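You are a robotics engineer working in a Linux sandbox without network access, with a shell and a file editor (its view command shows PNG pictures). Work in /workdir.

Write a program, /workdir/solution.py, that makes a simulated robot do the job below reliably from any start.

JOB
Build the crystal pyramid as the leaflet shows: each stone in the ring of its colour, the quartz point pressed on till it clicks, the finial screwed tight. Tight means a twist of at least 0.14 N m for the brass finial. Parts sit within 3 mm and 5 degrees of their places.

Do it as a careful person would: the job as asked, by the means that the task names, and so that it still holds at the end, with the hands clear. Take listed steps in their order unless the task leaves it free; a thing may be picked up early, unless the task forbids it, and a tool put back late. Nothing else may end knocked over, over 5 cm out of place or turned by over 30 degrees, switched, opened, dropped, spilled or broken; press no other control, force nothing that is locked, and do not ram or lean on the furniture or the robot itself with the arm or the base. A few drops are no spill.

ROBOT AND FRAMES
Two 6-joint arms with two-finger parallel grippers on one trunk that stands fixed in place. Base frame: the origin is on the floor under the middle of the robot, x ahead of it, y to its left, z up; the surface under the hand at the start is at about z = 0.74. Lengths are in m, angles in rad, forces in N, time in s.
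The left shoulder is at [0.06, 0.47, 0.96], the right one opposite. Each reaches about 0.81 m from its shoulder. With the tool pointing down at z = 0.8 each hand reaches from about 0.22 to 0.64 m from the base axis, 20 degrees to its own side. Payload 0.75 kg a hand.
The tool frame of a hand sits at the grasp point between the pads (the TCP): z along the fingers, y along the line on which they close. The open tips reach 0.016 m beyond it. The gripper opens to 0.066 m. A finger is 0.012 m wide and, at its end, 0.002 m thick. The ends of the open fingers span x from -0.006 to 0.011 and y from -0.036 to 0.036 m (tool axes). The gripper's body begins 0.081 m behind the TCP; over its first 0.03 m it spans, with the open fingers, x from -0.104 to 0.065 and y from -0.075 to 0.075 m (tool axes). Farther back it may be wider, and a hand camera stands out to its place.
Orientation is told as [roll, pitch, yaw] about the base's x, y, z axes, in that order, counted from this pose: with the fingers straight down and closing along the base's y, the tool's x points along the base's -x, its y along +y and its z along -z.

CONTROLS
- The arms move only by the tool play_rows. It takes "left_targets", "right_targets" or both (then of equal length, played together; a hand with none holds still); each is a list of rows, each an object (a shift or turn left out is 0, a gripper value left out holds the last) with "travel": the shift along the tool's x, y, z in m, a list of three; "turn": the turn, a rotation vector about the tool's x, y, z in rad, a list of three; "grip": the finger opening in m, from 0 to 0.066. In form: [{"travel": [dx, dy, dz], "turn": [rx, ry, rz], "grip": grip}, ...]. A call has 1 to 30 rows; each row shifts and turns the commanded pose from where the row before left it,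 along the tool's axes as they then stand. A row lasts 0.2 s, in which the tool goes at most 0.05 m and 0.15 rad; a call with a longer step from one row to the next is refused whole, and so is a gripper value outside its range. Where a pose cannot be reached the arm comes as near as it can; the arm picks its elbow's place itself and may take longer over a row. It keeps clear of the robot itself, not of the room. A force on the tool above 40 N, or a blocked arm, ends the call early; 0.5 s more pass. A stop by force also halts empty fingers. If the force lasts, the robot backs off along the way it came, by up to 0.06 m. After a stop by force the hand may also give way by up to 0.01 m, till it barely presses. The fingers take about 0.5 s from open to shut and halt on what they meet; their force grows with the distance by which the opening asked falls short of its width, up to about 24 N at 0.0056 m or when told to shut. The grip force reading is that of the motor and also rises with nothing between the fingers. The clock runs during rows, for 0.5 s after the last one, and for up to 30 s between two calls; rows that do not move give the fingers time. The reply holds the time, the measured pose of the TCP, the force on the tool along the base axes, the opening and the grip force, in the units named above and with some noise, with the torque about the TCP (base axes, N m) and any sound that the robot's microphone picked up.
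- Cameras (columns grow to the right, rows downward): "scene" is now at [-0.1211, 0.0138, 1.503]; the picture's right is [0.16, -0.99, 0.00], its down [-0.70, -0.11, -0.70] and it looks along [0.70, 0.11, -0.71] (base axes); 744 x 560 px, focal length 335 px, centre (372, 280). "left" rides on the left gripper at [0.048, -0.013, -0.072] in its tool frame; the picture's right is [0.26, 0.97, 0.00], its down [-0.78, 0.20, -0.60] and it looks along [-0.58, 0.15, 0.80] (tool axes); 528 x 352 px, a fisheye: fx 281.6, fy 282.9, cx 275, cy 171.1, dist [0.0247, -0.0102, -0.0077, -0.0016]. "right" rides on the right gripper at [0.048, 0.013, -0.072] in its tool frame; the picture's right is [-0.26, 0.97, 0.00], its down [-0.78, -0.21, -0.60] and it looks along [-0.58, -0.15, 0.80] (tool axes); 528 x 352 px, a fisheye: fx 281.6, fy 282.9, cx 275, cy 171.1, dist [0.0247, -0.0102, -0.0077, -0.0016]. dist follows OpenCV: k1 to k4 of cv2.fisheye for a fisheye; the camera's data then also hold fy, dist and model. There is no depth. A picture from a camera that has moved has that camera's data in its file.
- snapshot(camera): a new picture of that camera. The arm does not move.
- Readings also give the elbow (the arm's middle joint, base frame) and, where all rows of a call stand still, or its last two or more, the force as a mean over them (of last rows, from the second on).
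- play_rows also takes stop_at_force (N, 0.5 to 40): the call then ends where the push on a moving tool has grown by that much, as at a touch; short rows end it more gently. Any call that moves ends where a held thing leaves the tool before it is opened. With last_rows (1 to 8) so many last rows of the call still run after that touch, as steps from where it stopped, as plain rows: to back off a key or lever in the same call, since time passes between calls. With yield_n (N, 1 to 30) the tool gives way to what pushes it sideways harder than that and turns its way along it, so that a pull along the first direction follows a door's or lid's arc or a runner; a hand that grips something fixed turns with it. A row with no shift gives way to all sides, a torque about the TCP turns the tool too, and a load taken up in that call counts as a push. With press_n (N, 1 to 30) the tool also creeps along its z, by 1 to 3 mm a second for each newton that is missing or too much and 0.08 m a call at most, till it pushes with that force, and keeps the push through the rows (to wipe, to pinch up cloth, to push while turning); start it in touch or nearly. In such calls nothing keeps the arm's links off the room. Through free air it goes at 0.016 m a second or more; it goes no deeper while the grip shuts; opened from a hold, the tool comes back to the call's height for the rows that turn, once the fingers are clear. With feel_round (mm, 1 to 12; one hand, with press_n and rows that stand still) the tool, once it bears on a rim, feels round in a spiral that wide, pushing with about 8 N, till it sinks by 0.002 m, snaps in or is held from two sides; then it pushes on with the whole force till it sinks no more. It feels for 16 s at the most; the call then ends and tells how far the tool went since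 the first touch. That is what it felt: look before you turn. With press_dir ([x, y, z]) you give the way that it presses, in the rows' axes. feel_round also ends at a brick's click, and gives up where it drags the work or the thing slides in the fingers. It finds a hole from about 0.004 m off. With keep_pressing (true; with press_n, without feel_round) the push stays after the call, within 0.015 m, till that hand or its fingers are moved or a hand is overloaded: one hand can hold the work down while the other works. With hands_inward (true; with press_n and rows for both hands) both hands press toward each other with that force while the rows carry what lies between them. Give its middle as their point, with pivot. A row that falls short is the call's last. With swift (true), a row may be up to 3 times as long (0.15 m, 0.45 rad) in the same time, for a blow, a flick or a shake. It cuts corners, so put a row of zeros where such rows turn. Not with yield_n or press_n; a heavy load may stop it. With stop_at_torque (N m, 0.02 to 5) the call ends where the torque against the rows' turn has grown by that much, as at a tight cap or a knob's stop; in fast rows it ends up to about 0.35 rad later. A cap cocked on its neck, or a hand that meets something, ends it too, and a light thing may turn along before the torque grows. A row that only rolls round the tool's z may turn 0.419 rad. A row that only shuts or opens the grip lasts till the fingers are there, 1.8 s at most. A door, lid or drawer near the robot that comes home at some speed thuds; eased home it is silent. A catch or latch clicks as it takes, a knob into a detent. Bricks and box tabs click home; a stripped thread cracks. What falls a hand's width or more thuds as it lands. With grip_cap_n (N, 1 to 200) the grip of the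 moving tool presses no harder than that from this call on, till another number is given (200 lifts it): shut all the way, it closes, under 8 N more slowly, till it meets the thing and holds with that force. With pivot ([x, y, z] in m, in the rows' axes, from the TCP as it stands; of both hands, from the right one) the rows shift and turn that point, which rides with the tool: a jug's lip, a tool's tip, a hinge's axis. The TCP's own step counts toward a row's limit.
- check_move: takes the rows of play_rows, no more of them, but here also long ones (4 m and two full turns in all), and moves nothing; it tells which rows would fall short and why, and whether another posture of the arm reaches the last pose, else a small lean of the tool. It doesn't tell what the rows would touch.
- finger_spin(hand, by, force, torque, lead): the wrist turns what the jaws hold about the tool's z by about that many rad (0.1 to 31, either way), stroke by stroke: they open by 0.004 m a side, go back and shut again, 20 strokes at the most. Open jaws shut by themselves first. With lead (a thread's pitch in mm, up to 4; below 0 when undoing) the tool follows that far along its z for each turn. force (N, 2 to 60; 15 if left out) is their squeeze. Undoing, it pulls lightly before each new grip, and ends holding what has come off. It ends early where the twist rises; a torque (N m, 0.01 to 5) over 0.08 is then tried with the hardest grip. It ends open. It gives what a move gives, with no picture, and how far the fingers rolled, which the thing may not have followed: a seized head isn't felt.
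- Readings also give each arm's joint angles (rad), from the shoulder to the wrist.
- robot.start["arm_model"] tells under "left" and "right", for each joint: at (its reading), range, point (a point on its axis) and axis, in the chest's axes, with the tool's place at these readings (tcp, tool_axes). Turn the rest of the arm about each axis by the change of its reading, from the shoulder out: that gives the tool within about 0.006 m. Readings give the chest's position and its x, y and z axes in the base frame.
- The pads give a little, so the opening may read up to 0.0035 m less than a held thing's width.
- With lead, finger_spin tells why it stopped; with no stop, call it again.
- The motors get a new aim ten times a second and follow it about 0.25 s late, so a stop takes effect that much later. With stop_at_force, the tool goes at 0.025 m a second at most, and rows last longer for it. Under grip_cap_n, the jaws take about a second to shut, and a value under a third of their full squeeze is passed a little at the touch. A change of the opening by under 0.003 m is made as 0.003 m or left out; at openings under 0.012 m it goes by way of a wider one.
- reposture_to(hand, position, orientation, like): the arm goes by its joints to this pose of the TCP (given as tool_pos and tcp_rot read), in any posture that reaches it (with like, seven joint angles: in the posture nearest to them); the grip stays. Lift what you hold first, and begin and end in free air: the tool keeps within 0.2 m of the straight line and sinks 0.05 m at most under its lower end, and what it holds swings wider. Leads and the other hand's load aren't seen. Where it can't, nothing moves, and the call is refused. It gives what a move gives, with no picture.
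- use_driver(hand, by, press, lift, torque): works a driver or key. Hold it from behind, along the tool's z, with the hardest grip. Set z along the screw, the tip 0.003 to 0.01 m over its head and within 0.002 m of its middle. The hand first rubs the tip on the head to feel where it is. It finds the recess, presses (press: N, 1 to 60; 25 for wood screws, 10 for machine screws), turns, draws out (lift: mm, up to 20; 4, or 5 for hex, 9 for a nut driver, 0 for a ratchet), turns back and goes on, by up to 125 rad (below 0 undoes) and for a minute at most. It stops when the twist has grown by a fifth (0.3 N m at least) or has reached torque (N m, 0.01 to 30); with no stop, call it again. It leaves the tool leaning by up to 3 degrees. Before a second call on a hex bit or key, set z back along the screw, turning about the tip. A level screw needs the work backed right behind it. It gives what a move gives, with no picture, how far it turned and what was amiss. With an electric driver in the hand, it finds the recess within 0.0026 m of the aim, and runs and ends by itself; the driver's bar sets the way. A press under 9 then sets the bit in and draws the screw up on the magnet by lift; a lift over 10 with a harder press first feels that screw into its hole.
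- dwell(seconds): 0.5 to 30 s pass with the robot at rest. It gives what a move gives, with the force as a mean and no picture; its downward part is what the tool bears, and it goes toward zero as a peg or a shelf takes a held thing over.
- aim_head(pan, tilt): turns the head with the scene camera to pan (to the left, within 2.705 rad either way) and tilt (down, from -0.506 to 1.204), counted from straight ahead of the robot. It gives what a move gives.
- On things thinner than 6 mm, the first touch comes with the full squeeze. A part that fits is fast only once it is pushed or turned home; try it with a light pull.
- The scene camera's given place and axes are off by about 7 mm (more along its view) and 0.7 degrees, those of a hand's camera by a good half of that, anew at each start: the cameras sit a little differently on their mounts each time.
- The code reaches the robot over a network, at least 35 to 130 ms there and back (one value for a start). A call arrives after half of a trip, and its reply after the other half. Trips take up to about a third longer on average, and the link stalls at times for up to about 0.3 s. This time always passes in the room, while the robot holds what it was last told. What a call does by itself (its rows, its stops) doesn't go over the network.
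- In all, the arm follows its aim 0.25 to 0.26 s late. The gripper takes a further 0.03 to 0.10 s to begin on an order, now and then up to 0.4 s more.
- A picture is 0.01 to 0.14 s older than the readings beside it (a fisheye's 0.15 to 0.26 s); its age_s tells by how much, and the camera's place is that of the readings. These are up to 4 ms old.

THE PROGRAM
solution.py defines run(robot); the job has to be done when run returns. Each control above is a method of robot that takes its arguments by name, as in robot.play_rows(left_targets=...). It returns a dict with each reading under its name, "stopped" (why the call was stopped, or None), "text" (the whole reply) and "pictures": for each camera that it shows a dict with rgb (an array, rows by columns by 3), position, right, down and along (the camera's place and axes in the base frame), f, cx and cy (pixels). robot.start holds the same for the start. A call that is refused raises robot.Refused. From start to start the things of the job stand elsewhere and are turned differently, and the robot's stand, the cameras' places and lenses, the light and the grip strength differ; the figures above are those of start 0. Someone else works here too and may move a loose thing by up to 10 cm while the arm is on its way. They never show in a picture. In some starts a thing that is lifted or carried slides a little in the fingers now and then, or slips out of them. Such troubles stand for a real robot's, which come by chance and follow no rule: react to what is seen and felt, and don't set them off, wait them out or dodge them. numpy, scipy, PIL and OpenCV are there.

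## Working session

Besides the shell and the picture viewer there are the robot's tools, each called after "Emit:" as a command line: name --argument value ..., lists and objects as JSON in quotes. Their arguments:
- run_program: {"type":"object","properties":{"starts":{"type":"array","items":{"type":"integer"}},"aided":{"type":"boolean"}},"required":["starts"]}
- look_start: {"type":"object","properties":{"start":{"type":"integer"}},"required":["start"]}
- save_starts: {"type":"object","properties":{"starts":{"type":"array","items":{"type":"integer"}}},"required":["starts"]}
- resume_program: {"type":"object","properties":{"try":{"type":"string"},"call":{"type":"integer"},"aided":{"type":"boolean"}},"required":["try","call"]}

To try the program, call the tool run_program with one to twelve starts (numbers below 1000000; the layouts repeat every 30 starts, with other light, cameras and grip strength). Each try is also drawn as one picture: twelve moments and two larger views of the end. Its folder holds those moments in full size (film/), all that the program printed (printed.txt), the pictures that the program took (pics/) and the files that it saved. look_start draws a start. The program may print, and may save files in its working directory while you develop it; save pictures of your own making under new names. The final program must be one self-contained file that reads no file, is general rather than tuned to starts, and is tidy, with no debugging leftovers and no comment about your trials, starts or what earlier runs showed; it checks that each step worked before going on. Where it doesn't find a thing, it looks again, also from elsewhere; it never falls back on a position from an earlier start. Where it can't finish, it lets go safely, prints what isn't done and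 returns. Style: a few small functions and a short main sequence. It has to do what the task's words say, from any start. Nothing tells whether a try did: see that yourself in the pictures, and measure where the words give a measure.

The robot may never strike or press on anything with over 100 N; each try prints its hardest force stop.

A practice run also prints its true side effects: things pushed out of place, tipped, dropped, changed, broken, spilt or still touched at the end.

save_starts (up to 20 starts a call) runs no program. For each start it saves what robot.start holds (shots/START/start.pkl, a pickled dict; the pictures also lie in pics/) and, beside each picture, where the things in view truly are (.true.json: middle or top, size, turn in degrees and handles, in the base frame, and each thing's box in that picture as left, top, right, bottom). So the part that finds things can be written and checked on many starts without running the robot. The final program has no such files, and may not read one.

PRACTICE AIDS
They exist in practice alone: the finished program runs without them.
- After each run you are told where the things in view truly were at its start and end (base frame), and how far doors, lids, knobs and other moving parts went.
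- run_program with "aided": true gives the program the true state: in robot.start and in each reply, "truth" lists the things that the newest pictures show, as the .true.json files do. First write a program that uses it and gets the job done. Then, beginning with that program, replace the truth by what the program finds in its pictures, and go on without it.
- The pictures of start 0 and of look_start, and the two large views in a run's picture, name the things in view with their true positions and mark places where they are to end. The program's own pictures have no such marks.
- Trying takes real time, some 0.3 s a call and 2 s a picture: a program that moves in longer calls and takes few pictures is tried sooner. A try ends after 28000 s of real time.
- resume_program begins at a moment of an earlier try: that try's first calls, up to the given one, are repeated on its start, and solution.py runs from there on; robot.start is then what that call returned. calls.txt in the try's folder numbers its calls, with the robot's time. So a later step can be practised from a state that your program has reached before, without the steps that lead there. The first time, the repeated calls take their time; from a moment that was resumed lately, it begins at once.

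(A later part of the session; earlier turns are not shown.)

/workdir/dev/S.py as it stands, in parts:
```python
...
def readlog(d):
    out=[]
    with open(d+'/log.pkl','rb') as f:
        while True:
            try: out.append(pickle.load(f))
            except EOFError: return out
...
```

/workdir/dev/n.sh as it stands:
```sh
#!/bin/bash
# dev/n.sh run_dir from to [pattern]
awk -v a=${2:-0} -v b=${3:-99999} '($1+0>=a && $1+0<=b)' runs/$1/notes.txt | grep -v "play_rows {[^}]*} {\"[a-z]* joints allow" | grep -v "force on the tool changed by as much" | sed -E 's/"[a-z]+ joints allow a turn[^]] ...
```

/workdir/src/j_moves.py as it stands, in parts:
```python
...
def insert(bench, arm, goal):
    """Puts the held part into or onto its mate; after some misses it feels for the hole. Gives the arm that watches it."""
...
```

```bash
cd /workdir; python3 dev/ins.py 017 | cut -c1-210 > /tmp/ins.txt; wc -l /tmp/ins.txt; grep -cE " L " /tmp/ins.txt; grep -E " L |SEATED|LOOSE|NONE|slipp|askew|home|P\(" /tmp/ins.txt | grep -v "quartz\|finial"
```

```text
211 /tmp/ins.txt
42
123 242 coil l T(1.1,-0. z36 F5) NONE
123 411 tall po l T(1.1,0.5 z9 F2) SEATED [0.5 0.3 0.4 -26.3 11.8 0.]
123 507 pink st l T(0.2,2.4 z26 F-2) L T(0.8,-0.4 z28 F5) L T(0.,1.3 z25 F0) L T(1.,-1.2 z28 F3) L T(0.6,-0. z18 F2) FITTED [0.3 -0.2 0.3 1.3 4.3 0.]
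123 565 purple  l the purple stone sits askew in the fingers
123 619 purple  l T(0.7,0.2 z25 F4) L T(0.5,-1.3 z26 F4) L T(0.9,-0.9 z25 F3) L T(-0.2,-0.7 z25 F3) L T(0.9,-1.2 z26 F4) L T(0.3,-0.6 z17 F4) FITTED [0.7 -0.4 0.5 1.6 6.5 -0.]
123 794 short p l T(1.3,-1.2 z26 F4) L T(-0.9,0.5 z10 F-1) FITTED [-0.5 0.1 0.1 -2.3 -7.6 -0.]
123 837 tie fra r t(z81) t(z65) t(z64) LOOSE [-1.3 0.7 2.3 -17.1 -25.9 8.8]
124 164 spindle l T(1.1,-1.7 z25 F1) L T(-0.1,-0.1 z11 F0) FITTED [-0. 0.8 -0.1 -0.8 10.7 -0.]
124 327 tall po l T(2.,-0.5 z27 F5) L T(-0.2,0.1 z20 F-3) t(z13) FITTED [0.2 0.4 -0. 4.2 0.5 -0.]
124 386 tall po l t(z34) T(-8.1,-8.9 z30 F-0) L T(-1.,-0.3 z22 F-2) T(0.7,0.2 z21 F0) L T(-0.5,-0.5 z21 F-1) T(0.6,0.2 z20 F-1) P(-0.3,-0.4 z19 18s) L t(z35) T(-2.2,-3.4 z24 F0) P(0.7,1. z19 18s) L the plinth i
126 113 spindle l T(0.3,-0.6 z9 F4) NONE
126 440 purple  l T(0.3,-3. z23 F1) t(z19) LOOSE [0.3 -4. 1.3 32.1 -0.3 -0.]
126 598 short p l T(2.5,-2.2 z26 F5) L t(z10) FITTED [0.4 -0. -0.1 -1.9 4. 0.]
126 641 tie fra r T(-0.4,1.2 z61 F2) SEATED [1.6 0.2 -1.3 -8.3 7.8 -4.9]
127 339 tall po l SEATED [-0.4 -0.3 -0. -76.9 31.2 0.]
128 260 coil l T(0.8,-0.8 z37 F-1) NONE
128 342 tall po l T(1.2,-0.5 z26 F-0) L T(0.6,-1.2 z11 F4) FITTED [0.5 -0.3 0.1 8.4 -3.4 0.]
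128 430 tall po l T(3.1,-2.7 z25 F4) L T(1.4,-4.6 z25 F3) L T(2.,-2.4 z25 F3) P(1.,3.2 z7 20s) FITTED [0.2 -0.2 -0. -1.1 -12.2 0.]
128 475 blue st l T(-0.5,0.7 z24 F0) L T(0.1,-0.9 z18 F4) FITTED [-0.3 0.7 0.2 -4.8 1.6 0.]
128 643 short p l T(1.8,-2.4 z25 F5) L T(1.1,0.4 z10 F3) FITTED [0. -0. -0.2 -1. -5.8 0.]
128 678 short p l T(-1.1,-0.1 z24 F-0) L T(-0.,0.1 z10 F6) FITTED [-0.5 -0.1 -0. 3.3 -8.8 -0.]
130 336 tall po l T(1.4,-2. z26 F2) L T(2.5,-0.2 z26 F2) L T(0.8,-0.6 z10 F3) FITTED [-0.1 0.1 -0.1 0.8 9.1 -0.]
130 462 blue st l T(1.6,-1.8 z25 F2) L T(-1.3,0.6 z17 F-1) FITTED [-0.8 -0.3 0. 3.1 -11.3 -0.]
130 550 green s l T(1.1,-2. z24 F5) L T(-0.6,2. z20 F-4) t(z20) FITTED [0.9 -0.2 0.2 -3.4 5.1 0.]
130 585 short p l T(-0.6,0.2 z24 F-0) L T(1.3,-2. z13 F2) FITTED [0.4 -0.7 0. -7.8 -5.5 0.]
131 217 coil r t(z38) NONE
131 438 pink st r T(-0.8,0.9 z27 F2) L T(-0.4,1.4 z27 F3) L T(0.8,2.5 z27 F3) L T(1.2,0.2 z18 F3) FITTED [-0.6 -0.8 1.2 4.7 -7.3 -0.]
131 489 purple  l T(0.6,-0.3 z25 F2) L T(0.7,-6.5 z20 F1) t(z19) FITTED [-0.5 -0.2 0.1 1.7 0.3 0.]
131 552 short p l T(0.7,-0.8 z27 F3) L T(1.,0.2 z10 F2) FITTED [-0.6 -0.1 -0.1 8.3 2.2 0.]
131 588 short p l T(0.7,-1.4 z26 F2) L T(0.5,0.1 z10 F4) FITTED [-0.3 -0.5 -0.1 2.8 0.8 -0.]
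131 683 tie fra r T(0.3,3. z63 F4) SEATED [-1.3 -0.4 1.6 12.7 1.8 1.7]
132 274 tall po l T(0.2,-2.5 z19 F-2) t(z18) L t(z33) T(0.8,-0.9 z10 F3) FITTED [0. -1.7 -0.2 -12.4 1.2 -0.]
132 311 tall po l T(1.4,-1.7 z26 F4) L T(-0.8,0.4 z19 F-2) t(z15) FITTED [-0.2 -0.1 0.1 -4.1 -10.9 -0.]
132 346 blue st l T(0.7,-0.1 z25 F4) L T(0.4,-0.3 z27 F4) L T(0.5,-0.2 z25 F3) L T(0.7,0.4 z25 F3) L T(0.6,0.2 z26 F3) L T(0.6,-0.3 z26 F1) L the blue stone does not go home
132 502 purple  l T(-0.4,-0.8 z25 F4) L T(-0.7,-0.4 z18 F-0) FITTED [-0.1 -0.4 -0.1 3.5 3.8 0.]
134 113 spindle l T(4.,-1.4 z25 F2) L T(0.5,0.3 z20 F-2) t(z14) FITTED [0.4 -0.4 -0.2 7.4 1.2 0.]
134 359 tall po l T(1.1,-1.6 z25 F5) L T(-0.3,-0.7 z10 F6) FITTED [-0.2 -0.2 0.1 -2.8 -9.8 -0.]
134 447 purple  l T(1.7,-1.3 z25 F2) L T(0.2,-0.2 z17 F1) FITTED [0.7 -0.5 0.5 9.6 5.3 0.]
134 508 short p l T(-0.2,0. z25 F2) L T(0.7,0.1 z9 F5) FITTED [-0.1 0.3 -0.2 -3.4 2.2 0.]
134 570 short p l T(0.7,0.1 z24 F-0) L t(z32) T(0.8,-1. z11 F4) FITTED [0. -0.1 -0.1 2.6 5.5 0.]
134 637 tie fra r t(z62) LOOSE [1.1 1.4 1.5 -17.6 13.9 12.3]
135 234 spindle l T(0.5,0.8 z25 F2) L T(0.4,0.2 z10 F1) FITTED [-0.8 -0.6 -0.2 -15.9 -3.5 0.]
135 427 tall po l T(-0.3,0.3 z25 F-0) L T(-0.5,0.2 z10 F0) FITTED [-0.2 -0.1 -0.1 -1.2 2.8 0.]
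135 488 tall po l T(1.4,-1.5 z25 F4) L T(2.,-1. z26 F2) L T(0.7,-0.4 z10 F4) FITTED [0.1 0.7 0.2 -1.7 -9.9 0.]
135 531 blue st l T(0.9,0.8 z24 F0) L t(z31) T(-0.4,-0.3 z17 F1) FITTED [-0.8 -0.4 0.5 -0.2 -5.5 0.]
135 593 purple  l T(0.2,0.5 z25 F2) L T(0.5,-0.1 z26 F4) L T(0.7,-0.2 z26 F2) L T(-0.4,0.1 z17 F3) FITTED [0.3 -0.4 0.3 4.1 1.9 -0.]
135 643 green s l the green stone has slipped out of the fin
135 693 short p l T(2.,-2.2 z25 F2) L T(0.4,-0.2 z11 F3) FITTED [0.8 -0.6 -0. -15.1 -15.7 -0.]
137 209 coil r T(0.4,0.5 z36 F5) NONE
138 348 tall po l T(1.3,-1.9 z26 F-1) L t(z33) T(0.1,0.2 z11 F-2) FITTED [-0.2 0.1 0.1 -6.9 -2.3 0.]
138 408 pink st l T(0.3,-0.8 z27 F4) L T(0.7,-0.2 z18 F3) FITTED [0.6 -0.5 0.7 3. 6.5 0.]
138 443 purple  l the purple stone sits askew in the fingers
138 523 green s l T(0.8,-1. z26 F0) L T(-0.7,-0.2 z18 F1) FITTED [0.9 0.2 0.2 -7.6 6.5 -0.]
138 583 short p l T(2.1,-0.7 z26 F-0) L T(0.5,-0.8 z10 F7) FITTED [0.4 0.1 -0.1 1.1 1. -0.]
138 707 pyramid r t(z110) SEATED [-1.9 0.9 -1.5 -0.2 -17.5 2.]
```

```bash
cd /workdir && for d in runs/017_start*; do echo "== $d"; grep -E "pressed push|rolled roll \(-2.1,\) [a-z]|check_seat (quartz|finial)|straighten" $d/notes.txt | sed -E 's/ +/ /g' | cut -c1-170; done | head -110
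```

```text
== runs/017_start123
 340 700 pressed push (26, 0) [ 1.1 0.3 -0.9] z 62.72 [-1.3 1.9 13.8] j6 0.74 T 0.05 gf 33 snap
 345 706 check_seat quartz point FITTED [ 0.6 0.2 -0.1 2. 4.1 -0. ]
 426 864 straighten tall post 
 608 1176 check_seat quartz point FITTED [ 0.3 -0.1 1.8 3.2 -4.9 0. ]
 825 1530 check_seat quartz point FITTED [ 0.2 0.2 2.2 3.3 -1.8 -0. ]
1047 1988 rolled roll (-2.1,) stopped in row 3 (left hand): the torque grew by the amount asked; the commanded pose is now the measured one [ 0.7 -0.1 0.1] z 174.89 [ 1. 
1054 1996 rolled roll (-2.1,) stopped in row 3 (left hand): the torque grew by the amount asked; the commanded pose is now the measured one [ 0.2 0.1 -0. ] z 177.47 [ 1.1
1060 2002 check_seat finial FITTED [-1.4 0.2 0.8 -0.9 -8.7 -3.3]
1071 2027 check_seat finial FITTED [-0.6 -0.2 0.5 0.3 -1.7 -6.6]
== runs/017_start124
 313 616 pressed push (26, 0) [ 0.8 0.3 -2.3] z 62.03 [-4.7 -5.4 11.3] j6 0.09 T 0.01 gf 33 snap
 318 622 check_seat quartz point FITTED [ 0.5 0.2 0.5 -3.8 8.5 0. ]
== runs/017_start126
 239 504 pressed push (26, 0) [-2.1 2.9 -5.1] z 57.26 [-0.5 1.1 9.9] j6 1.49 T 0.02 gf 24 snap
 244 510 check_seat quartz point FITTED [-0. -0.2 -0. 2.2 -0.1 0. ]
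 630 1179 check_seat quartz point FITTED [ 0.2 -0.3 0.7 7.9 2.9 0. ]
 658 1227 straighten tie frame 
 675 1254 straighten tie frame 
 824 1583 rolled roll (-2.1,) stopped in row 3 (left hand): the torque grew by the amount asked; the commanded pose is now the measured one [ 0.5 -0.2 0.3] z 175.86 [ 0.2
 831 1592 rolled roll (-2.1,) stopped in row 4 (left hand): the torque grew by the amount asked; the commanded pose is now the measured one [ 0.3 0.1 -0.2] z 176.92 [ 0.1
 837 1597 check_seat finial SEATED [ 0.9 0.4 0.7 -2.1 8.8 -90.3]
 837 1597 straighten finial 
 841 1608 check_seat finial SEATED [ -0.3 0.9 1.8 -0.2 -8.5 -83.7]
 851 1621 check_seat finial FITTED [ 0.6 0.9 1.4 0.4 -0.1 -8.1]
 859 1638 check_seat finial FITTED [-0.4 0.2 0.5 -3.3 -5.3 -6.4]
== runs/017_start127
 248 524 pressed push (26, 0) [ -1. -3.4 -14.9] z 48.2 [-0.5 -2.3 7.8] j6 0.12 T 0.02 gf 22 snap
 253 530 check_seat quartz point FITTED [ 0.6 0.9 0.5 -8.5 5.5 -0. ]
 354 735 straighten tall post 
 381 805 check_seat quartz point FITTED [-0.3 0. 1.8 2. -1.4 0. ]
 438 958 check_seat quartz point FITTED [-0.3 -0.1 2.5 -0.8 0.8 0. ]
 495 1114 check_seat quartz point FITTED [ -0.9 0.5 1.2 -2.8 -17. 0. ]
 551 1262 check_seat quartz point FITTED [-0.1 -0.1 1.8 -2.9 -1.4 0. ]
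 601 1401 check_seat quartz point FITTED [-0.3 -0.2 1.2 -1.6 -2.9 0. ]
== runs/017_start128
 327 696 pressed push (26, 0) [-1.4 1.1 -1.7] z 58.8 [-2. 1.3 12.8] j6 -1.65 T -0.03 gf 21 snap
 332 702 check_seat quartz point FITTED [-0.4 -1.1 0.5 18.9 0.7 0. ]
 710 1396 check_seat quartz point FITTED [ 0.7 -0.2 1.3 2.8 14.7 0. ]
 916 1845 rolled roll (-2.1,) stopped in row 3 (left hand): the torque grew by the amount asked; the commanded pose is now the measured one [ 0.4 -0.1 0.3] z 179.28 [-0.5
 923 1853 rolled roll (-2.1,) stopped in row 4 (left hand): the torque grew by the amount asked; the commanded pose is now the measured one [-0.3 0.3 0.1] z 178.89 [ 0. 0
 929 1860 check_seat finial FITTED [-1.1 0.3 1.1 -4.9 -9.7 -3.6]
 942 1887 check_seat finial FITTED [ 0.2 -0.5 0.5 5.9 1.2 -0.7]
== runs/017_start130
 319 656 pressed push (26, 0) [-0.6 1.8 -1.7] z 60.5 [-1. 1.4 11.8] j6 -1.83 T 0.00 gf 33 snap
 324 662 check_seat quartz point FITTED [ 0.8 -0.5 0.2 5.1 6.6 -0. ]
 693 1318 check_seat quartz point FITTED [-0.1 -0.1 1.5 -4.4 3.7 -0. ]
 855 1674 rolled roll (-2.1,) stopped in row 4 (left hand): the torque grew by the amount asked; the commanded pose is now the measured one [-0.1 0.2 0. ] z 179.18 [-0.3 
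 862 1683 rolled roll (-2.1,) stopped in row 3 (left hand): the torque grew by the amount asked; the commanded pose is now the measured one [ 0.6 -0.1 0.3] z 178.29 [ 0. 
 868 1689 check_seat finial FITTED [ 0.4 -1. 0.4 0.4 5. -2.4]
 878 1714 check_seat finial FITTED [ 0.1 -0.2 0.7 1.5 1.9 0.4]
== runs/017_start131
 288 602 pressed push (26, 0) [-1.7 0.1 -2.1] z 61.44 [-2. 2. 12.9] j6 2.03 T 0.01 gf 29 snap
 293 608 check_seat quartz point FITTED [-0.4 -0.5 0.3 4.9 -5.7 0. ]
 671 1255 check_seat quartz point FITTED [-0. -0.3 1.9 2.2 -1.8 -0. ]
 700 1306 straighten tie frame 
 717 1335 straighten tie frame 
 866 1658 rolled roll (-2.1,) stopped in row 6 (left hand): the torque grew by the amount asked; the commanded pose is now the measured one [ 1.4 0.2 -0.1] z 175.06 [ 0.3
 873 1666 rolled roll (-2.1,) stopped in row 3 (left hand): the torque grew by the amount asked; the commanded pose is now the measured one [ 0.2 -0.3 0.2] z 179.07 [ 0.1
 879 1672 check_seat finial SEATED [ -2.8 -0.5 1. 3.2 -14.5 14.3]
 879 1672 straighten finial 
 882 1681 check_seat finial FITTED [ 0.1 -0.7 0.9 5. -0.3 0.9]
 892 1692 check_seat finial FITTED [-0.5 -0.5 0.8 1.8 -2.3 -0.7]
 901 1712 check_seat finial FITTED [ 0.1 -0.2 0.5 2.9 1.3 1.4]
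== runs/017_start132
 203 410 pressed push (26, 0) [-2.2 -0.1 -5.1] z 58.81 [-0.3 1.6 11.4] j6 -1.33 T -0.01 gf 33 
 205 418 pressed push (30, 0.004) [ -3.6 5.1 -12.1] z 46.98 [-0.1 0.7 9.2] j6 -1.41 T -0.02 gf 33 snap
 210 423 check_seat quartz point FITTED [ -1.5 -0.9 1.1 6.2 -23.2 0. ]
 439 813 check_seat quartz point FITTED [-0.6 0.6 1.5 3.7 -0.6 0. ]
 668 1199 check_seat quartz point FITTED [ 0.3 0.1 1.6 -12.7 5. 0. ]
 826 1536 rolled roll (-2.1,) stopped in row 3 (left hand): the torque grew by the amount asked; the commanded pose is now the measured one [0. 0.3 0.3] z 178.29 [ 0.1 0.
 833 1544 rolled roll (-2.1,) stopped in row 3 (left hand): the torque grew by the amount asked; the commanded pose is now the measured one [-0.5 0.2 -0. ] z 180.02 [-1.4
 839 1550 check_seat finial FITTED [ -0.4 0.4 0.6 -10.9 -3. -1.5]
 852 1575 check_seat finial FITTED [-0.4 -0. 0.2 -0.6 -0.4 1.7]
== runs/017_start134
 269 574 pressed push (26, 0) [-0.4 2. -2.9] z 59.98 [-2. 1.9 13.4] j6 1.57 T -0.03 gf 33 snap
 274 580 check_seat quartz point FITTED [ 1.2 -0.5 0.5 0.2 17.7 -0. ]
 626 1197 check_seat quartz point FITTED [-0. -0.1 1.4 6.1 -7.3 0. ]
 722 1390 check_seat quartz point FITTED [-0.2 0. 0.8 6.6 -5.7 -0. ]
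 860 1728 rolled roll (-2.1,) stopped in row 3 (left hand): the torque grew by the amount asked; the commanded pose is now the measured one [ 0. -0.6 0. ] z 178.5 [-1.5 1
 867 1736 rolled roll (-2.1,) stopped in row 4 (left hand): the torque grew by the amount asked; the commanded pose is now the measured one [-0.6 -0.8 0.3] z 178.53 [ 1.8
 873 1742 check_seat finial FITTED [ 0.3 -0.6 0.5 3.5 -0.8 1.9]
 886 1770 check_seat finial FITTED [ 0.2 -0.1 0.3 1.7 0.1 -1.1]
== runs/017_start135
 387 807 pressed push (26, 0) [-0.8 1.6 -2.2] z 60.68 [-2. 1.6 12.1] j6 -1.99 T 0.02 gf 30 snap
 392 813 check_seat quartz point FITTED [ 0.6 -0.7 0.1 0.6 8. 0. ]
 675 1308 check_seat quartz point FITTED [ 0.4 -0.8 2.6 9.3 1.5 -0. ]
 802 1541 check_seat quartz point FITTED [ 0.2 -0.6 1.8 6.1 6.2 0. ]
 970 1900 rolled roll (-2.1,) stopped in row 5 (left hand): the torque grew by the amount asked; the commanded pose is now the measured one [ 1.2 -0.6 -0. ] z 173.92 [ 0.
 977 1908 rolled roll (-2.1,) stopped in row 3 (left hand): the torque grew by the amount asked; the commanded pose is now the measured one [ 0.5 0.7 -0.1] z 178.36 [ 0.8
 983 1913 check_seat finial FITTED [-0.1 -0.6 0.7 8.8 1.5 -2.7]
 994 1938 check_seat finial FITTED [ 0.5 -0.1 0.5 -0.9 1.8 -0.5]
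== runs/017_start137
 281 593 pressed push (26, 0) [-1.1 0.6 -1.6] z 62.48 [-3. 2.5 13.2] j6 1.99 T -0.02 gf 31 snap
 286 600 check_seat quartz point FITTED [ 0.5 0.8 0.1 -6.8 -3.5 0. ]
 611 1181 check_seat quartz point FITTED [ 0. 0.3 1.3 -2.8 12.2 -0. ]
 774 1537 rolled roll (-2.1,) stopped in row 4 (left hand): the torque grew by the amount asked; the commanded pose is now the measured one [ 0.5 -0.4 0.1] z 176.74 [-0.5
 781 1545 rolled roll (-2.1,) stopped in row 3 (left hand): the torque grew by the amount asked; the commanded pose is now the measured one [ 0.2 -0.3 -0. ] z 180.69 [ 0.
 787 1550 check_seat finial FITTED [ 0.7 0. -0.4 1.4 4. -0.9]
 797 1575 check_seat finial FITTED [ 0.2 0.2 0.3 -0.4 -1.3 -4.7]
== runs/017_start138
 253 511 pressed push (26, 0) [-1. 1.3 -1.1] z 63.1 [-2. 2.3 12.5] j6 -1.30 T 0.01 gf 30 snap
 258 517 check_seat quartz point FITTED [ 0.3 -0.8 0.1 6.6 -2.4 -0. ]
 487 940 check_seat quartz point FITTED [0.1 0. 2.3 3. 2.8 0. ]
 666 1235 check_seat quartz point FITTED [-0. 0.4 2.6 5.7 4.7 0. ]
 722 1330 straighten pyramid frame 
 842 1610 rolled roll (-2.1,) stopped in row 3 (left hand): the torque grew by the amount asked; the commanded pose is now the measured one [0.4 0.1 0.1] z 177.4 [ 0.9 -0
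 849 1618 rolled roll (-2.1,) stopped in row 3 (left hand): the torque grew by the amount asked; the commanded pose is now the measured one [-0. 0. -0.1] z 179.47 [ 1.4 -
 855 1624 check_seat finial FITTED [ 0.1 0.5 1. -0.6 1.5 3.9]
 863 1647 check_seat finial FITTED [ 0.2 0.3 0.9 -3.1 1.2 1.6]
```

```bash
cd /workdir && for s in 123 131; do grep -E "rolled roll \(-2.1|gap|grip" runs/017_start$s/notes.txt | tail -34 | sed -E 's/ +/ /g; s/stopped in (row [0-9]+).*measured one/\1/' | cut -c1-150 | grep -v grip; done; python3 - <<'E'
import sys; sys.path.insert(0,'/workdir/dev')
from S import *
L=readlog('/workdir/runs/017_start123')
for n,name,kw,d in L:
    if 'stop_at_torque' in kw: print(n,len(kw['left_targets']),d['stopped'],[k for k in d if not k.startswith(('left','right','chest','head'))],d['left_torque'],d['left_gripper_force'],d['left_width'])
print(L[1040][3]['text'][:900])
E
```

```text
 984 1823 rolled roll (-2.1,) [-2.5 0.5 0.3] z 183.4 [ 0.8 0. -1.7] j6 -2.10 T 0.01 gf 32 
 986 1824 gap 6.9
 991 1842 rolled roll (-2.1,) [-0.8 -1.8 -0.5] z 180.5 [ 0.7 -1.1 5.4] j6 -2.10 T 0.04 gf 34 
 993 1843 gap 6.34
 998 1861 rolled roll (-2.1,) [-0.7 -0.4 -0.7] z 180.39 [ 1.9 -0.8 6.9] j6 -2.10 T 0.04 gf 33 
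1000 1862 gap 6.32
1005 1880 rolled roll (-2.1,) [-0.4 -1.9 -0.5] z 179.7 [-1. 1.1 3.3] j6 -2.10 T 0.04 gf 32 
1007 1881 gap 5.11
1012 1898 rolled roll (-2.1,) [-2. -1.3 -1.1] z 179.02 [-1. -0.3 3.9] j6 -2.10 T 0.06 gf 33 
1014 1900 gap 4.28
1019 1917 rolled roll (-2.1,) [-0.8 -0. -0.4] z 177.83 [ 0.3 -1.3 4.1] j6 -2.10 T 0.09 gf 33 
1021 1918 gap 3.96
1026 1936 rolled roll (-2.1,) [-1.6 -1.3 -0.5] z 177.17 [ 0.9 -0.1 5.9] j6 -2.10 T 0.03 gf 33 
1028 1937 gap 3.49
1033 1954 rolled roll (-2.1,) [-1. -0.3 -0.7] z 177.54 [0.3 0.3 4.2] j6 -2.10 T 0.03 gf 33 
1035 1955 gap 2.58
1040 1973 rolled roll (-2.1,) [-1.7 -1.2 -0.5] z 176.97 [-1.2 1.2 6. ] j6 -2.10 T 0.12 gf 33 
1042 1976 gap 1.95
1047 1988 rolled roll (-2.1,) row 3 [ 0.7 -0.1 0.1] z 174.89 [ 1. -2.2 -0.7] j6 1.76 T -0.02 gf 32 
1049 1989 gap 0.23
1054 1996 rolled roll (-2.1,) row 3 [ 0.2 0.1 -0. ] z 177.47 [ 1.1 -1.7 -2.2] j6 2.04 T -0.02 gf 33 
1056 1997 gap 0.89
 803 1490 rolled roll (-2.1,) [-2.3 0.2 0.2] z 182.43 [ 0.1 -0.4 -1.4] j6 -2.09 T 0.00 gf 29 
 805 1491 gap 5.3
 810 1509 rolled roll (-2.1,) [-1.3 -0.1 -0.6] z 180.76 [0.1 1.3 2.5] j6 -2.09 T 0.05 gf 29 
 812 1510 gap 4.67
 817 1528 rolled roll (-2.1,) [-0.6 -0.2 -0.6] z 179.45 [ 0.8 -1.3 4.9] j6 -2.09 T 0.02 gf 29 
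 819 1529 gap 4.05
 824 1547 rolled roll (-2.1,) [-1.2 -1. -0.6] z 179.62 [ 1.7 -1.9 4.6] j6 -2.10 T -0.01 gf 29 
 826 1548 gap 3.48
 831 1566 rolled roll (-2.1,) [-1.4 0. -0.6] z 178.59 [ 0.4 -0.3 2.7] j6 -2.10 T 0.00 gf 29 
 833 1567 gap 2.53
 838 1585 rolled roll (-2.1,) [-1.7 -0.7 -0.6] z 177.87 [-0.6 0.2 2. ] j6 -2.10 T 0.03 gf 29 
 840 1586 gap 2.07
 845 1604 rolled roll (-2.1,) [-0.6 -0.5 -0.8] z 177.0 [ 0.7 -1.8 4.9] j6 -2.10 T 0.02 gf 30 
 847 1605 gap 1.48
 852 1623 rolled roll (-2.1,) [-0.3 0.6 -0.7] z 177.61 [ 0.1 -0.7 1.3] j6 -2.10 T 0.02 gf 29 
 854 1624 gap 0.77
 859 1642 rolled roll (-2.1,) [-1.5 -0.4 -0.4] z 176.57 [ 0.7 -1.1 6.4] j6 -2.08 T 0.13 gf 29 
 861 1643 gap -0.23
 866 1658 rolled roll (-2.1,) row 6 [ 1.4 0.2 -0.1] z 175.06 [ 0.3 0.1 -2.1] j6 1.52 T 0.01 gf 29 
 868 1659 gap 0.48
 873 1666 rolled roll (-2.1,) row 3 [ 0.2 -0.3 0.2] z 179.07 [ 0.1 0. -1.3] j6 1.92 T -0.05 gf 29 
 875 1667 gap 0.74
984 30 None ['stopped', 'text', 't'] [-0.02, -0.13, 0.01] 32.5 0.0258
991 30 None ['stopped', 'text', 't'] [0.08, 0.12, 0.04] 33.6 0.0262
998 30 None ['stopped', 'text', 't'] [0.13, 0.2, 0.04] 32.8 0.0257
1005 30 None ['stopped', 'text', 't'] [0.1, -0.08, 0.04] 32.5 0.0262
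1012 30 None ['stopped', 'text', 't'] [0.13, 0.16, 0.06] 32.7 0.0258
1019 30 None ['stopped', 'text', 't'] [0.2, 0.06, 0.09] 33.0 0.0259
1026 30 None ['stopped', 'text', 't'] [0.06, 0.08, 0.03] 33.0 0.0262
1033 30 None ['stopped', 'text', 't'] [0.17, 0.12, 0.03] 33.0 0.0256
1040 30 None ['stopped', 'text', 't'] [0.09, -0.05, 0.12] 32.9 0.0262
1047 30 stopped in row 3 (left hand): the torque grew by the amount asked; the commanded pose is now the measured one ['stopped', 'text', 't', 'stopped in row 3 (left hand)'] [0.06, 0.07, -0.02] 32.5 0.0257
1054 30 stopped in row 3 (left hand): the torque grew by the amount asked; the commanded pose is now the measured one ['stopped', 'text', 't', 'stopped in row 3 (left hand)'] [0.05, 0.06, -0.02] 33.1 0.0262
t: 1973.3
left_tool_pos: [0.3771, 0.1753, 0.9406]
left_tcp_rot: [0.001, 0.038, -2.873]
left_ft_force: [-1.2, 1.2, 6.0]
left_torque: [0.09, -0.05, 0.12]
left_width: 0.0262
left_gripper_force: 32.9
left_joint angles: [0.764, 0.29, 0.0, 1.588, -0.035, 1.243, -2.098]
left_elbow: [0.163, 0.3708, 1.2311]
right_tool_pos: [0.2811, -0.4631, 1.0474]
right_tcp_rot: [0.054, 0.002, -0.002]
right_ft_force: [-0.2, -0.7, -0.6]
right_torque: [0.01, 0.0, -0.04]
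right_width: 0.0659
right_gripper_force: 0.1
right_joint angles: [-0.019, -0.454, 0.0, 2.054, 0.054, 1.546, -0.019]
right_elbow: [-0.0179, -0.469, 1.2559]
left joints allow a turn about the tool's z of: [0.873, -5.061]
chest position: [-0.0, -0.0, 0.96]
chest axes: [[1.0, 0.0, 0.0001], [0.0, 1.0, 0.0], [-0.0001, 0.0, 1.0]]
head pan, tilt: [0.052, 0.899]
```

View /workdir/runs/017_start131/film.png

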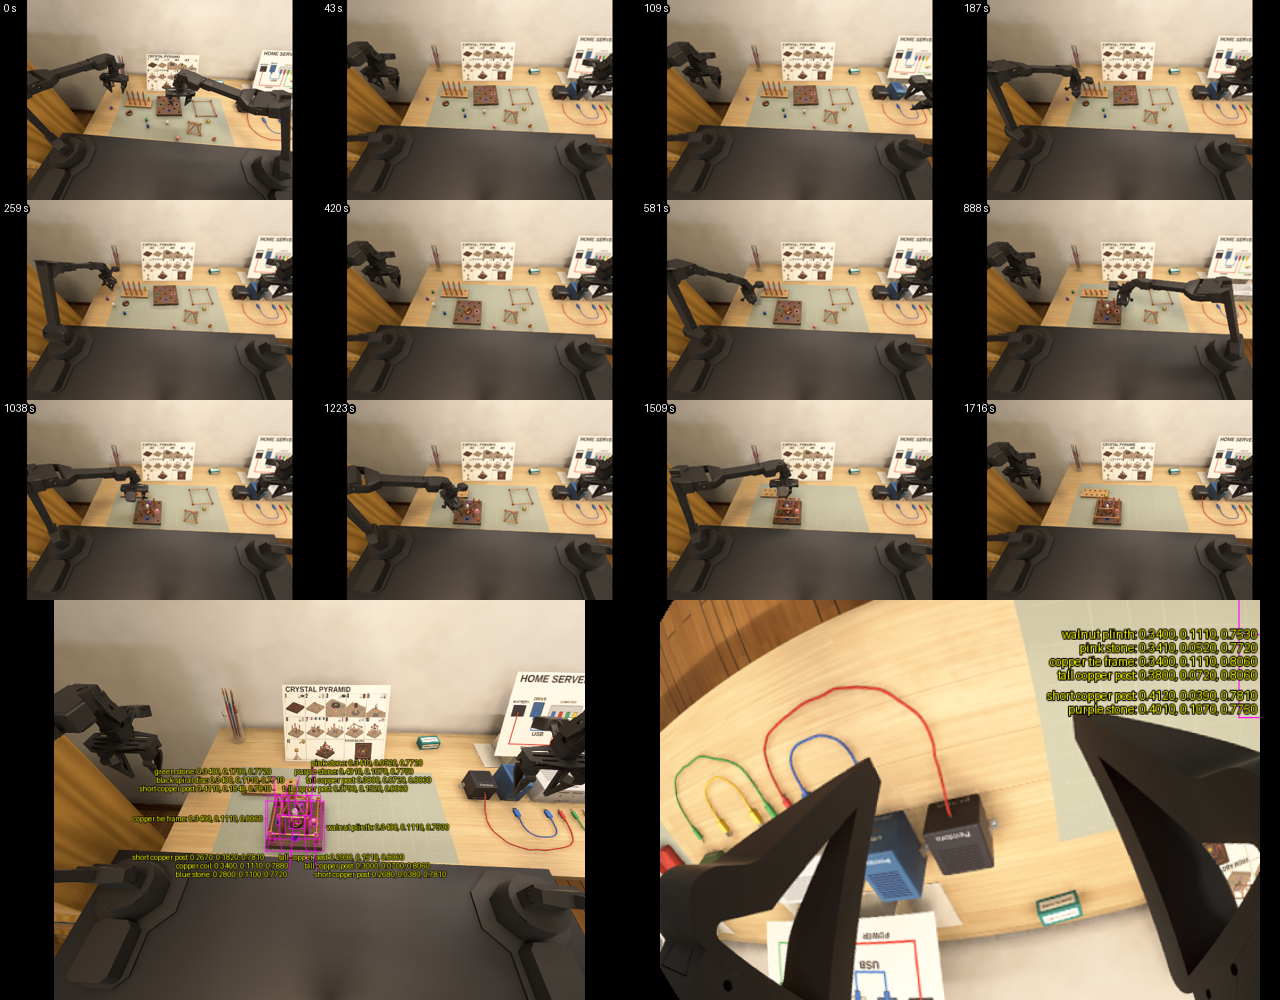

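```bash
cd /workdir && grep -E "cap |step|  back|tight|open|turned" runs/016*/notes.txt | tail -24 | sed -E 's/ +/ /g' | cut -c1-130; echo; dev/n.sh 017_start124 378 440 | sed -E 's/ +/ /g' | cut -c1-190 | head -70
```

```text
 111 1453 back j6 1.735 z 190.9 w 26.4 gf 12.6 T -0.04 [ 1.4 -2.2 -0.6]
 112 1454 back j6 1.755 z 190.9 w 26.4 gf 12.3 T -0.04 [ 0. -1.6 0.6]
 113 1455 back j6 1.778 z 191.1 w 26.4 gf 12.6 T -0.03 [-0.7 -0.2 0. ]
 115 1456 turned back roof q0.62 [-0.4 -1.1 0. -3. -2.6 -2.2] finial q0.75 [ 0.2 0.1 66.2] plinth yaw 3074.0
 117 1458 cap 200 j6 2.002 z 185.1 w 25.8 gf 32.8 T 0.03 [ 0.5 -1.2 5.7]
 118 1459 step j6 1.969 z 185.1 w 25.8 gf 33.3 T 0.05 [-1.3 0.5 4.5]
 119 1460 step j6 1.940 z 185.1 w 25.8 gf 33.3 T 0.14 [ 1. -0.9 8.5]
 120 1461 step j6 1.906 z 184.8 w 25.8 gf 33.3 T 0.12 [ 2.7 -2.7 8.4]
 121 1462 step j6 1.859 z 185.0 w 25.8 gf 33.0 T 0.16 [ 1.7 -1.1 3.8]
 122 1463 step j6 1.826 z 185.0 w 25.8 gf 33.3 T 0.18 [ 4. -2.5 7.8]
 123 1463 step j6 1.787 z 185.0 w 25.8 gf 33.1 T 0.20 [ 2.6 -1.9 4.5]
 124 1464 step j6 1.745 z 185.0 w 25.8 gf 32.7 T 0.22 [ 0.2 -1.4 4.1]
 125 1465 step j6 1.717 z 185.0 w 25.8 gf 33.1 T 0.27 [-0.1 -1.5 3.4]
 126 1466 step j6 1.672 z 185.0 w 25.8 gf 32.4 T 0.26 [ 1.7 -2.1 5.3]
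 127 1466 step j6 1.626 z 185.1 w 25.8 gf 32.7 T 0.26 [ 1.8 -1.3 3.5]
 128 1467 step j6 1.595 z 185.0 w 25.8 gf 33.4 T 0.30 [ 0.4 -1.7 3.3]
 129 1468 step j6 1.559 z 185.1 w 25.8 gf 32.8 T 0.31 [ 1.3 -2.2 2.2]
 130 1468 tight roof q0.63 [ -0. -1.9 0.1 -1. -1.6 -142.8] finial q0.67 [-0. 0.1 66.6] plinth yaw 3069.4
 132 1469 open roof q0.61 [ 0.2 -1.4 0.1 -5.4 -2.9 1.4] finial q0.83 [ 0.2 0. 66.3] plinth yaw 3071.8
 134 1472 back j6 1.535 z 184.8 w 26.1 gf 33.0 T -0.06 [-1.6 1.7 1.4]
 135 1472 back j6 1.560 z 184.6 w 26.1 gf 33.3 T -0.07 [1.6 0. 5.5]
 136 1473 back j6 1.579 z 184.7 w 26.1 gf 33.1 T -0.14 [0. 0.6 3.3]
 137 1474 back j6 1.606 z 184.8 w 26.1 gf 33.0 T -0.11 [ 0.6 -0.1 6.2]
 139 1475 turned back roof q0.63 [-0.5 -0.8 0.4 -9.5 -3.7 9.5] finial q0.79 [ 0.1 -0. 66.4] plinth yaw 3072.1

 380 751 fit #81 TALL_POST q0.85 c0.95 [1.9 -2.6 -0. 2.8 3.5 0. ]
 383 759 touch [0.2 -0. 0.1] z 64.04 [1.5 0.1 1.5]
 384 760 touch [0.7 -0.2 1. ] z 59.93 [1.1 0. 1.5]
 385 761 grip 10.8
 386 763 insert left [335 102 750] 
 391 771 fit #82 PLINTH q0.94 c0.93 [-0.1 -0.3 -0.8 0.7 0. -0.3]
 391 771 fit #82 TALL_POST q0.46 c0.87 [0.2 -2.9 -0.1 -48. -0.3 -0. ]
 391 771 fit #82 TALL_POST q0.42 c0.86 [0.2 -3. -0.2 -57.1 -1. -0.1]
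 393 773 fit #83 PLINTH q0.94 c0.91 [0. -0.3 0.8 -0.1 1. 1.3]
 393 773 fit #83 TALL_POST q0.50 c0.86 [0.1 -2.7 0. -41.1 -0.4 -0. ]
 393 773 fit #83 TALL_POST q0.49 c0.86 [0.1 -0.3 0.5 10.5 -0.4 -0. ]
 395 776 touch [1.6 -1.2 5.1] z 33.94 [-1.2 1.6 13.7]
 396 777 touch MET [-8.1 -8.9 24.3] z 30.14 [-2.5 0. -0.3]
 396 777 check_landing left 
 397 777 fit #84 PLINTH q0.90 c0.88 [0.1 0.8 1. -0.4 1.1 0.7]
 399 779 fit #85 PLINTH q0.94 c0.89 [0. -0.7 1. -0.4 1.3 -1.5]
 399 779 fit #85 TALL_POST q0.41 c0.78 [0.1 0.6 0.6 12.4 -1.8 -0. ]
 399 779 fit #85 TALL_POST q0.45 c0.78 [0.1 -2.4 0.7 2.5 -0.4 -0. ]
 401 781 fit #86 PLINTH q0.94 c0.90 [0.1 -0.3 0.4 0.2 1.1 0.2]
 401 781 fit #86 TALL_POST q0.39 c0.78 [0. 1.1 0.3 19. -0.2 -0. ]
 401 781 fit #86 TALL_POST q0.52 c0.78 [-0.6 7.7 4.1 85.2 7.5 0.1]
 403 784 touch [-1.4 -0.6 -0.7] z 27.7 [-0.9 -0.8 1.4]
 404 786 touch MET [-1. -0.3 16.9] z 22.25 [-0.4 1.5 -1.8]
 405 787 touch MET [0.7 0.2 15.7] z 21.04 [-0.3 1.1 0.1]
 405 787 check_landing left 
 406 787 fit #87 PLINTH q0.88 c0.76 [-0.3 0.6 0.8 -0.5 1. -0.3]
 408 790 fit #88 PLINTH q0.93 c0.85 [-0.2 0.3 1. -0.8 1.2 -6.5]
 408 790 fit #88 TALL_POST q0.43 c0.78 [0.4 -0.6 -0.5 -10.4 -6.3 -1.6]
 408 790 fit #88 TALL_POST q0.38 c0.78 [0. -2.3 4. -34.3 -1.4 -0.3]
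 410 792 fit #89 PLINTH q0.92 c0.80 [-0.1 -0.2 0.4 -0.5 1.1 1.4]
 410 792 fit #89 TALL_POST q0.53 c0.78 [0.5 -0.7 -0.4 -13.1 -8.2 -1.9]
 410 792 fit #89 TALL_POST q0.51 c0.78 [0.3 -1.3 3.7 -26.6 -5.1 -1.2]
 412 795 touch [-0.9 -0.5 0.8] z 29.29 [0.3 -1.5 0.9]
 413 796 touch MET [-0.5 -0.5 15.8] z 21.33 [-1. 0.3 -1.3]
 414 798 touch MET [0.6 0.2 14.6] z 20.11 [0.5 0.6 -1. ]
 415 815 > play_rows {'press_n': 8, 'feel_round': 4} {'the left tool went since the first touch': [-0.0006, -0.0004, -0.001]}
 416 816 pressed feel () [-0.3 -0.4 -1.4] z 18.73 [-0.9 1.3 10.1] j6 1.64 T 0.01 gf 33 
 416 816 check_landing left 
 417 816 fit #90 PLINTH q0.88 c0.84 [0. 0. 0.8 -0.3 1. -0.2]
 419 818 fit #91 PLINTH q0.88 c0.80 [-1. 1.2 1.3 -1. 1.7 -14.6]
 419 818 fit #91 TALL_POST q0.42 c0.78 [-0. -1.8 0.5 -26.7 -2.2 0.1]
 419 818 fit #91 TALL_POST q0.51 c0.78 [0.3 -1.6 0.6 -21.9 -3.2 -1.1]
 421 819 fit #92 PLINTH q0.90 c0.82 [-0.3 -0.7 0.9 0. 1.1 -9.9]
 421 819 fit #92 TALL_POST q0.51 c0.78 [0.2 0.1 0.2 0. -3.1 -0.6]
 421 819 fit #92 TALL_POST q0.49 c0.78 [0.3 -0.4 1.9 -5.6 -2.3 -0.7]
 423 822 touch [0.8 -1.6 5.9] z 34.84 [-0.9 1.3 11.9]
 424 824 touch MET [-2.2 -3.4 18.1] z 24.01 [0.7 -0.5 0.5]
 425 841 > play_rows {'press_n': 8, 'feel_round': 4} {'the left tool went since the first touch': [-0.0001, 0.0003, -0.0043]}
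 426 842 pressed feel () [0.7 1. -4.7] z 19.27 [-0.2 1.4 8.4] j6 1.68 T -0.02 gf 33 
 426 842 check_landing left 
 427 842 fit #93 PLINTH q0.86 c0.84 [0.8 0.4 0.8 -0.5 0.9 6.3]
 429 845 fit #94 PLINTH q0.29 c0.59 [1.9 1.8 0. -0.1 0.1 -35.2]
 429 845 fit #94 PLINTH q0.29 c0.64 [-0.3 1.9 -0. -0. -0. -36.9]
 429 845 fit #94 PLINTH q0.19 c0.56 [0.9 -0.7 0.2 -0.1 -0. -20.3]
 429 845 fit #94 PLINTH q0.09 c0.58 [1.1 1. 0. 0. -0. -29.6]
 429 845 fit #94 PLINTH q0.10 c0.18 [0.6 1.1 -0.2 0. -0. -51.8]
 429 845 fit #94 PLINTH q0.11 c0.31 [4.7 -5.1 -0.2 -0. 0. 20.9]
 429 845 search plinth 0.02@[367 152 740] 0.01@[410 133 740] 0.00@[356 67 740] 0.00@[367 93 740]
 429 845 TROUBLE the plinth is not where it was
 429 845 put_aside left 
 429 845 resting tall post plan(1.5 left -4)
 429 845 set_down left [398 299 740] 
 434 856 fit #95 TALL_POST q0.26 c0.86 [0. -1.5 0.1 -44. 3.7 -0.2]
 434 856 fit #95 TALL_POST q0.79 c0.95 [-0.3 -33.8 0.3 -599.4 4.3 4.2]
 436 860 touch MET [10.4 5. 12.6] z 8.75 [-1.2 0.3 3.2]
 439 866 > play_rows {} {'left hand out of reach, approached as far as the arm can': "row 7 (row 7: the arm can't take that pose from this posture; short by 0.005 m and 0.017 rad)"}
 439 866 TROUBLE left hand out of reach, approached as far as the arm can
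 439 866 put_aside left 
 439 866 put_aside right 
 439 866 take_stock 
```

```bash
cd /workdir && python3 dev/pv.py 017_start124 81 82 83 84 86 90 93 94 95 s=1.2
```

```text
(no output)
```

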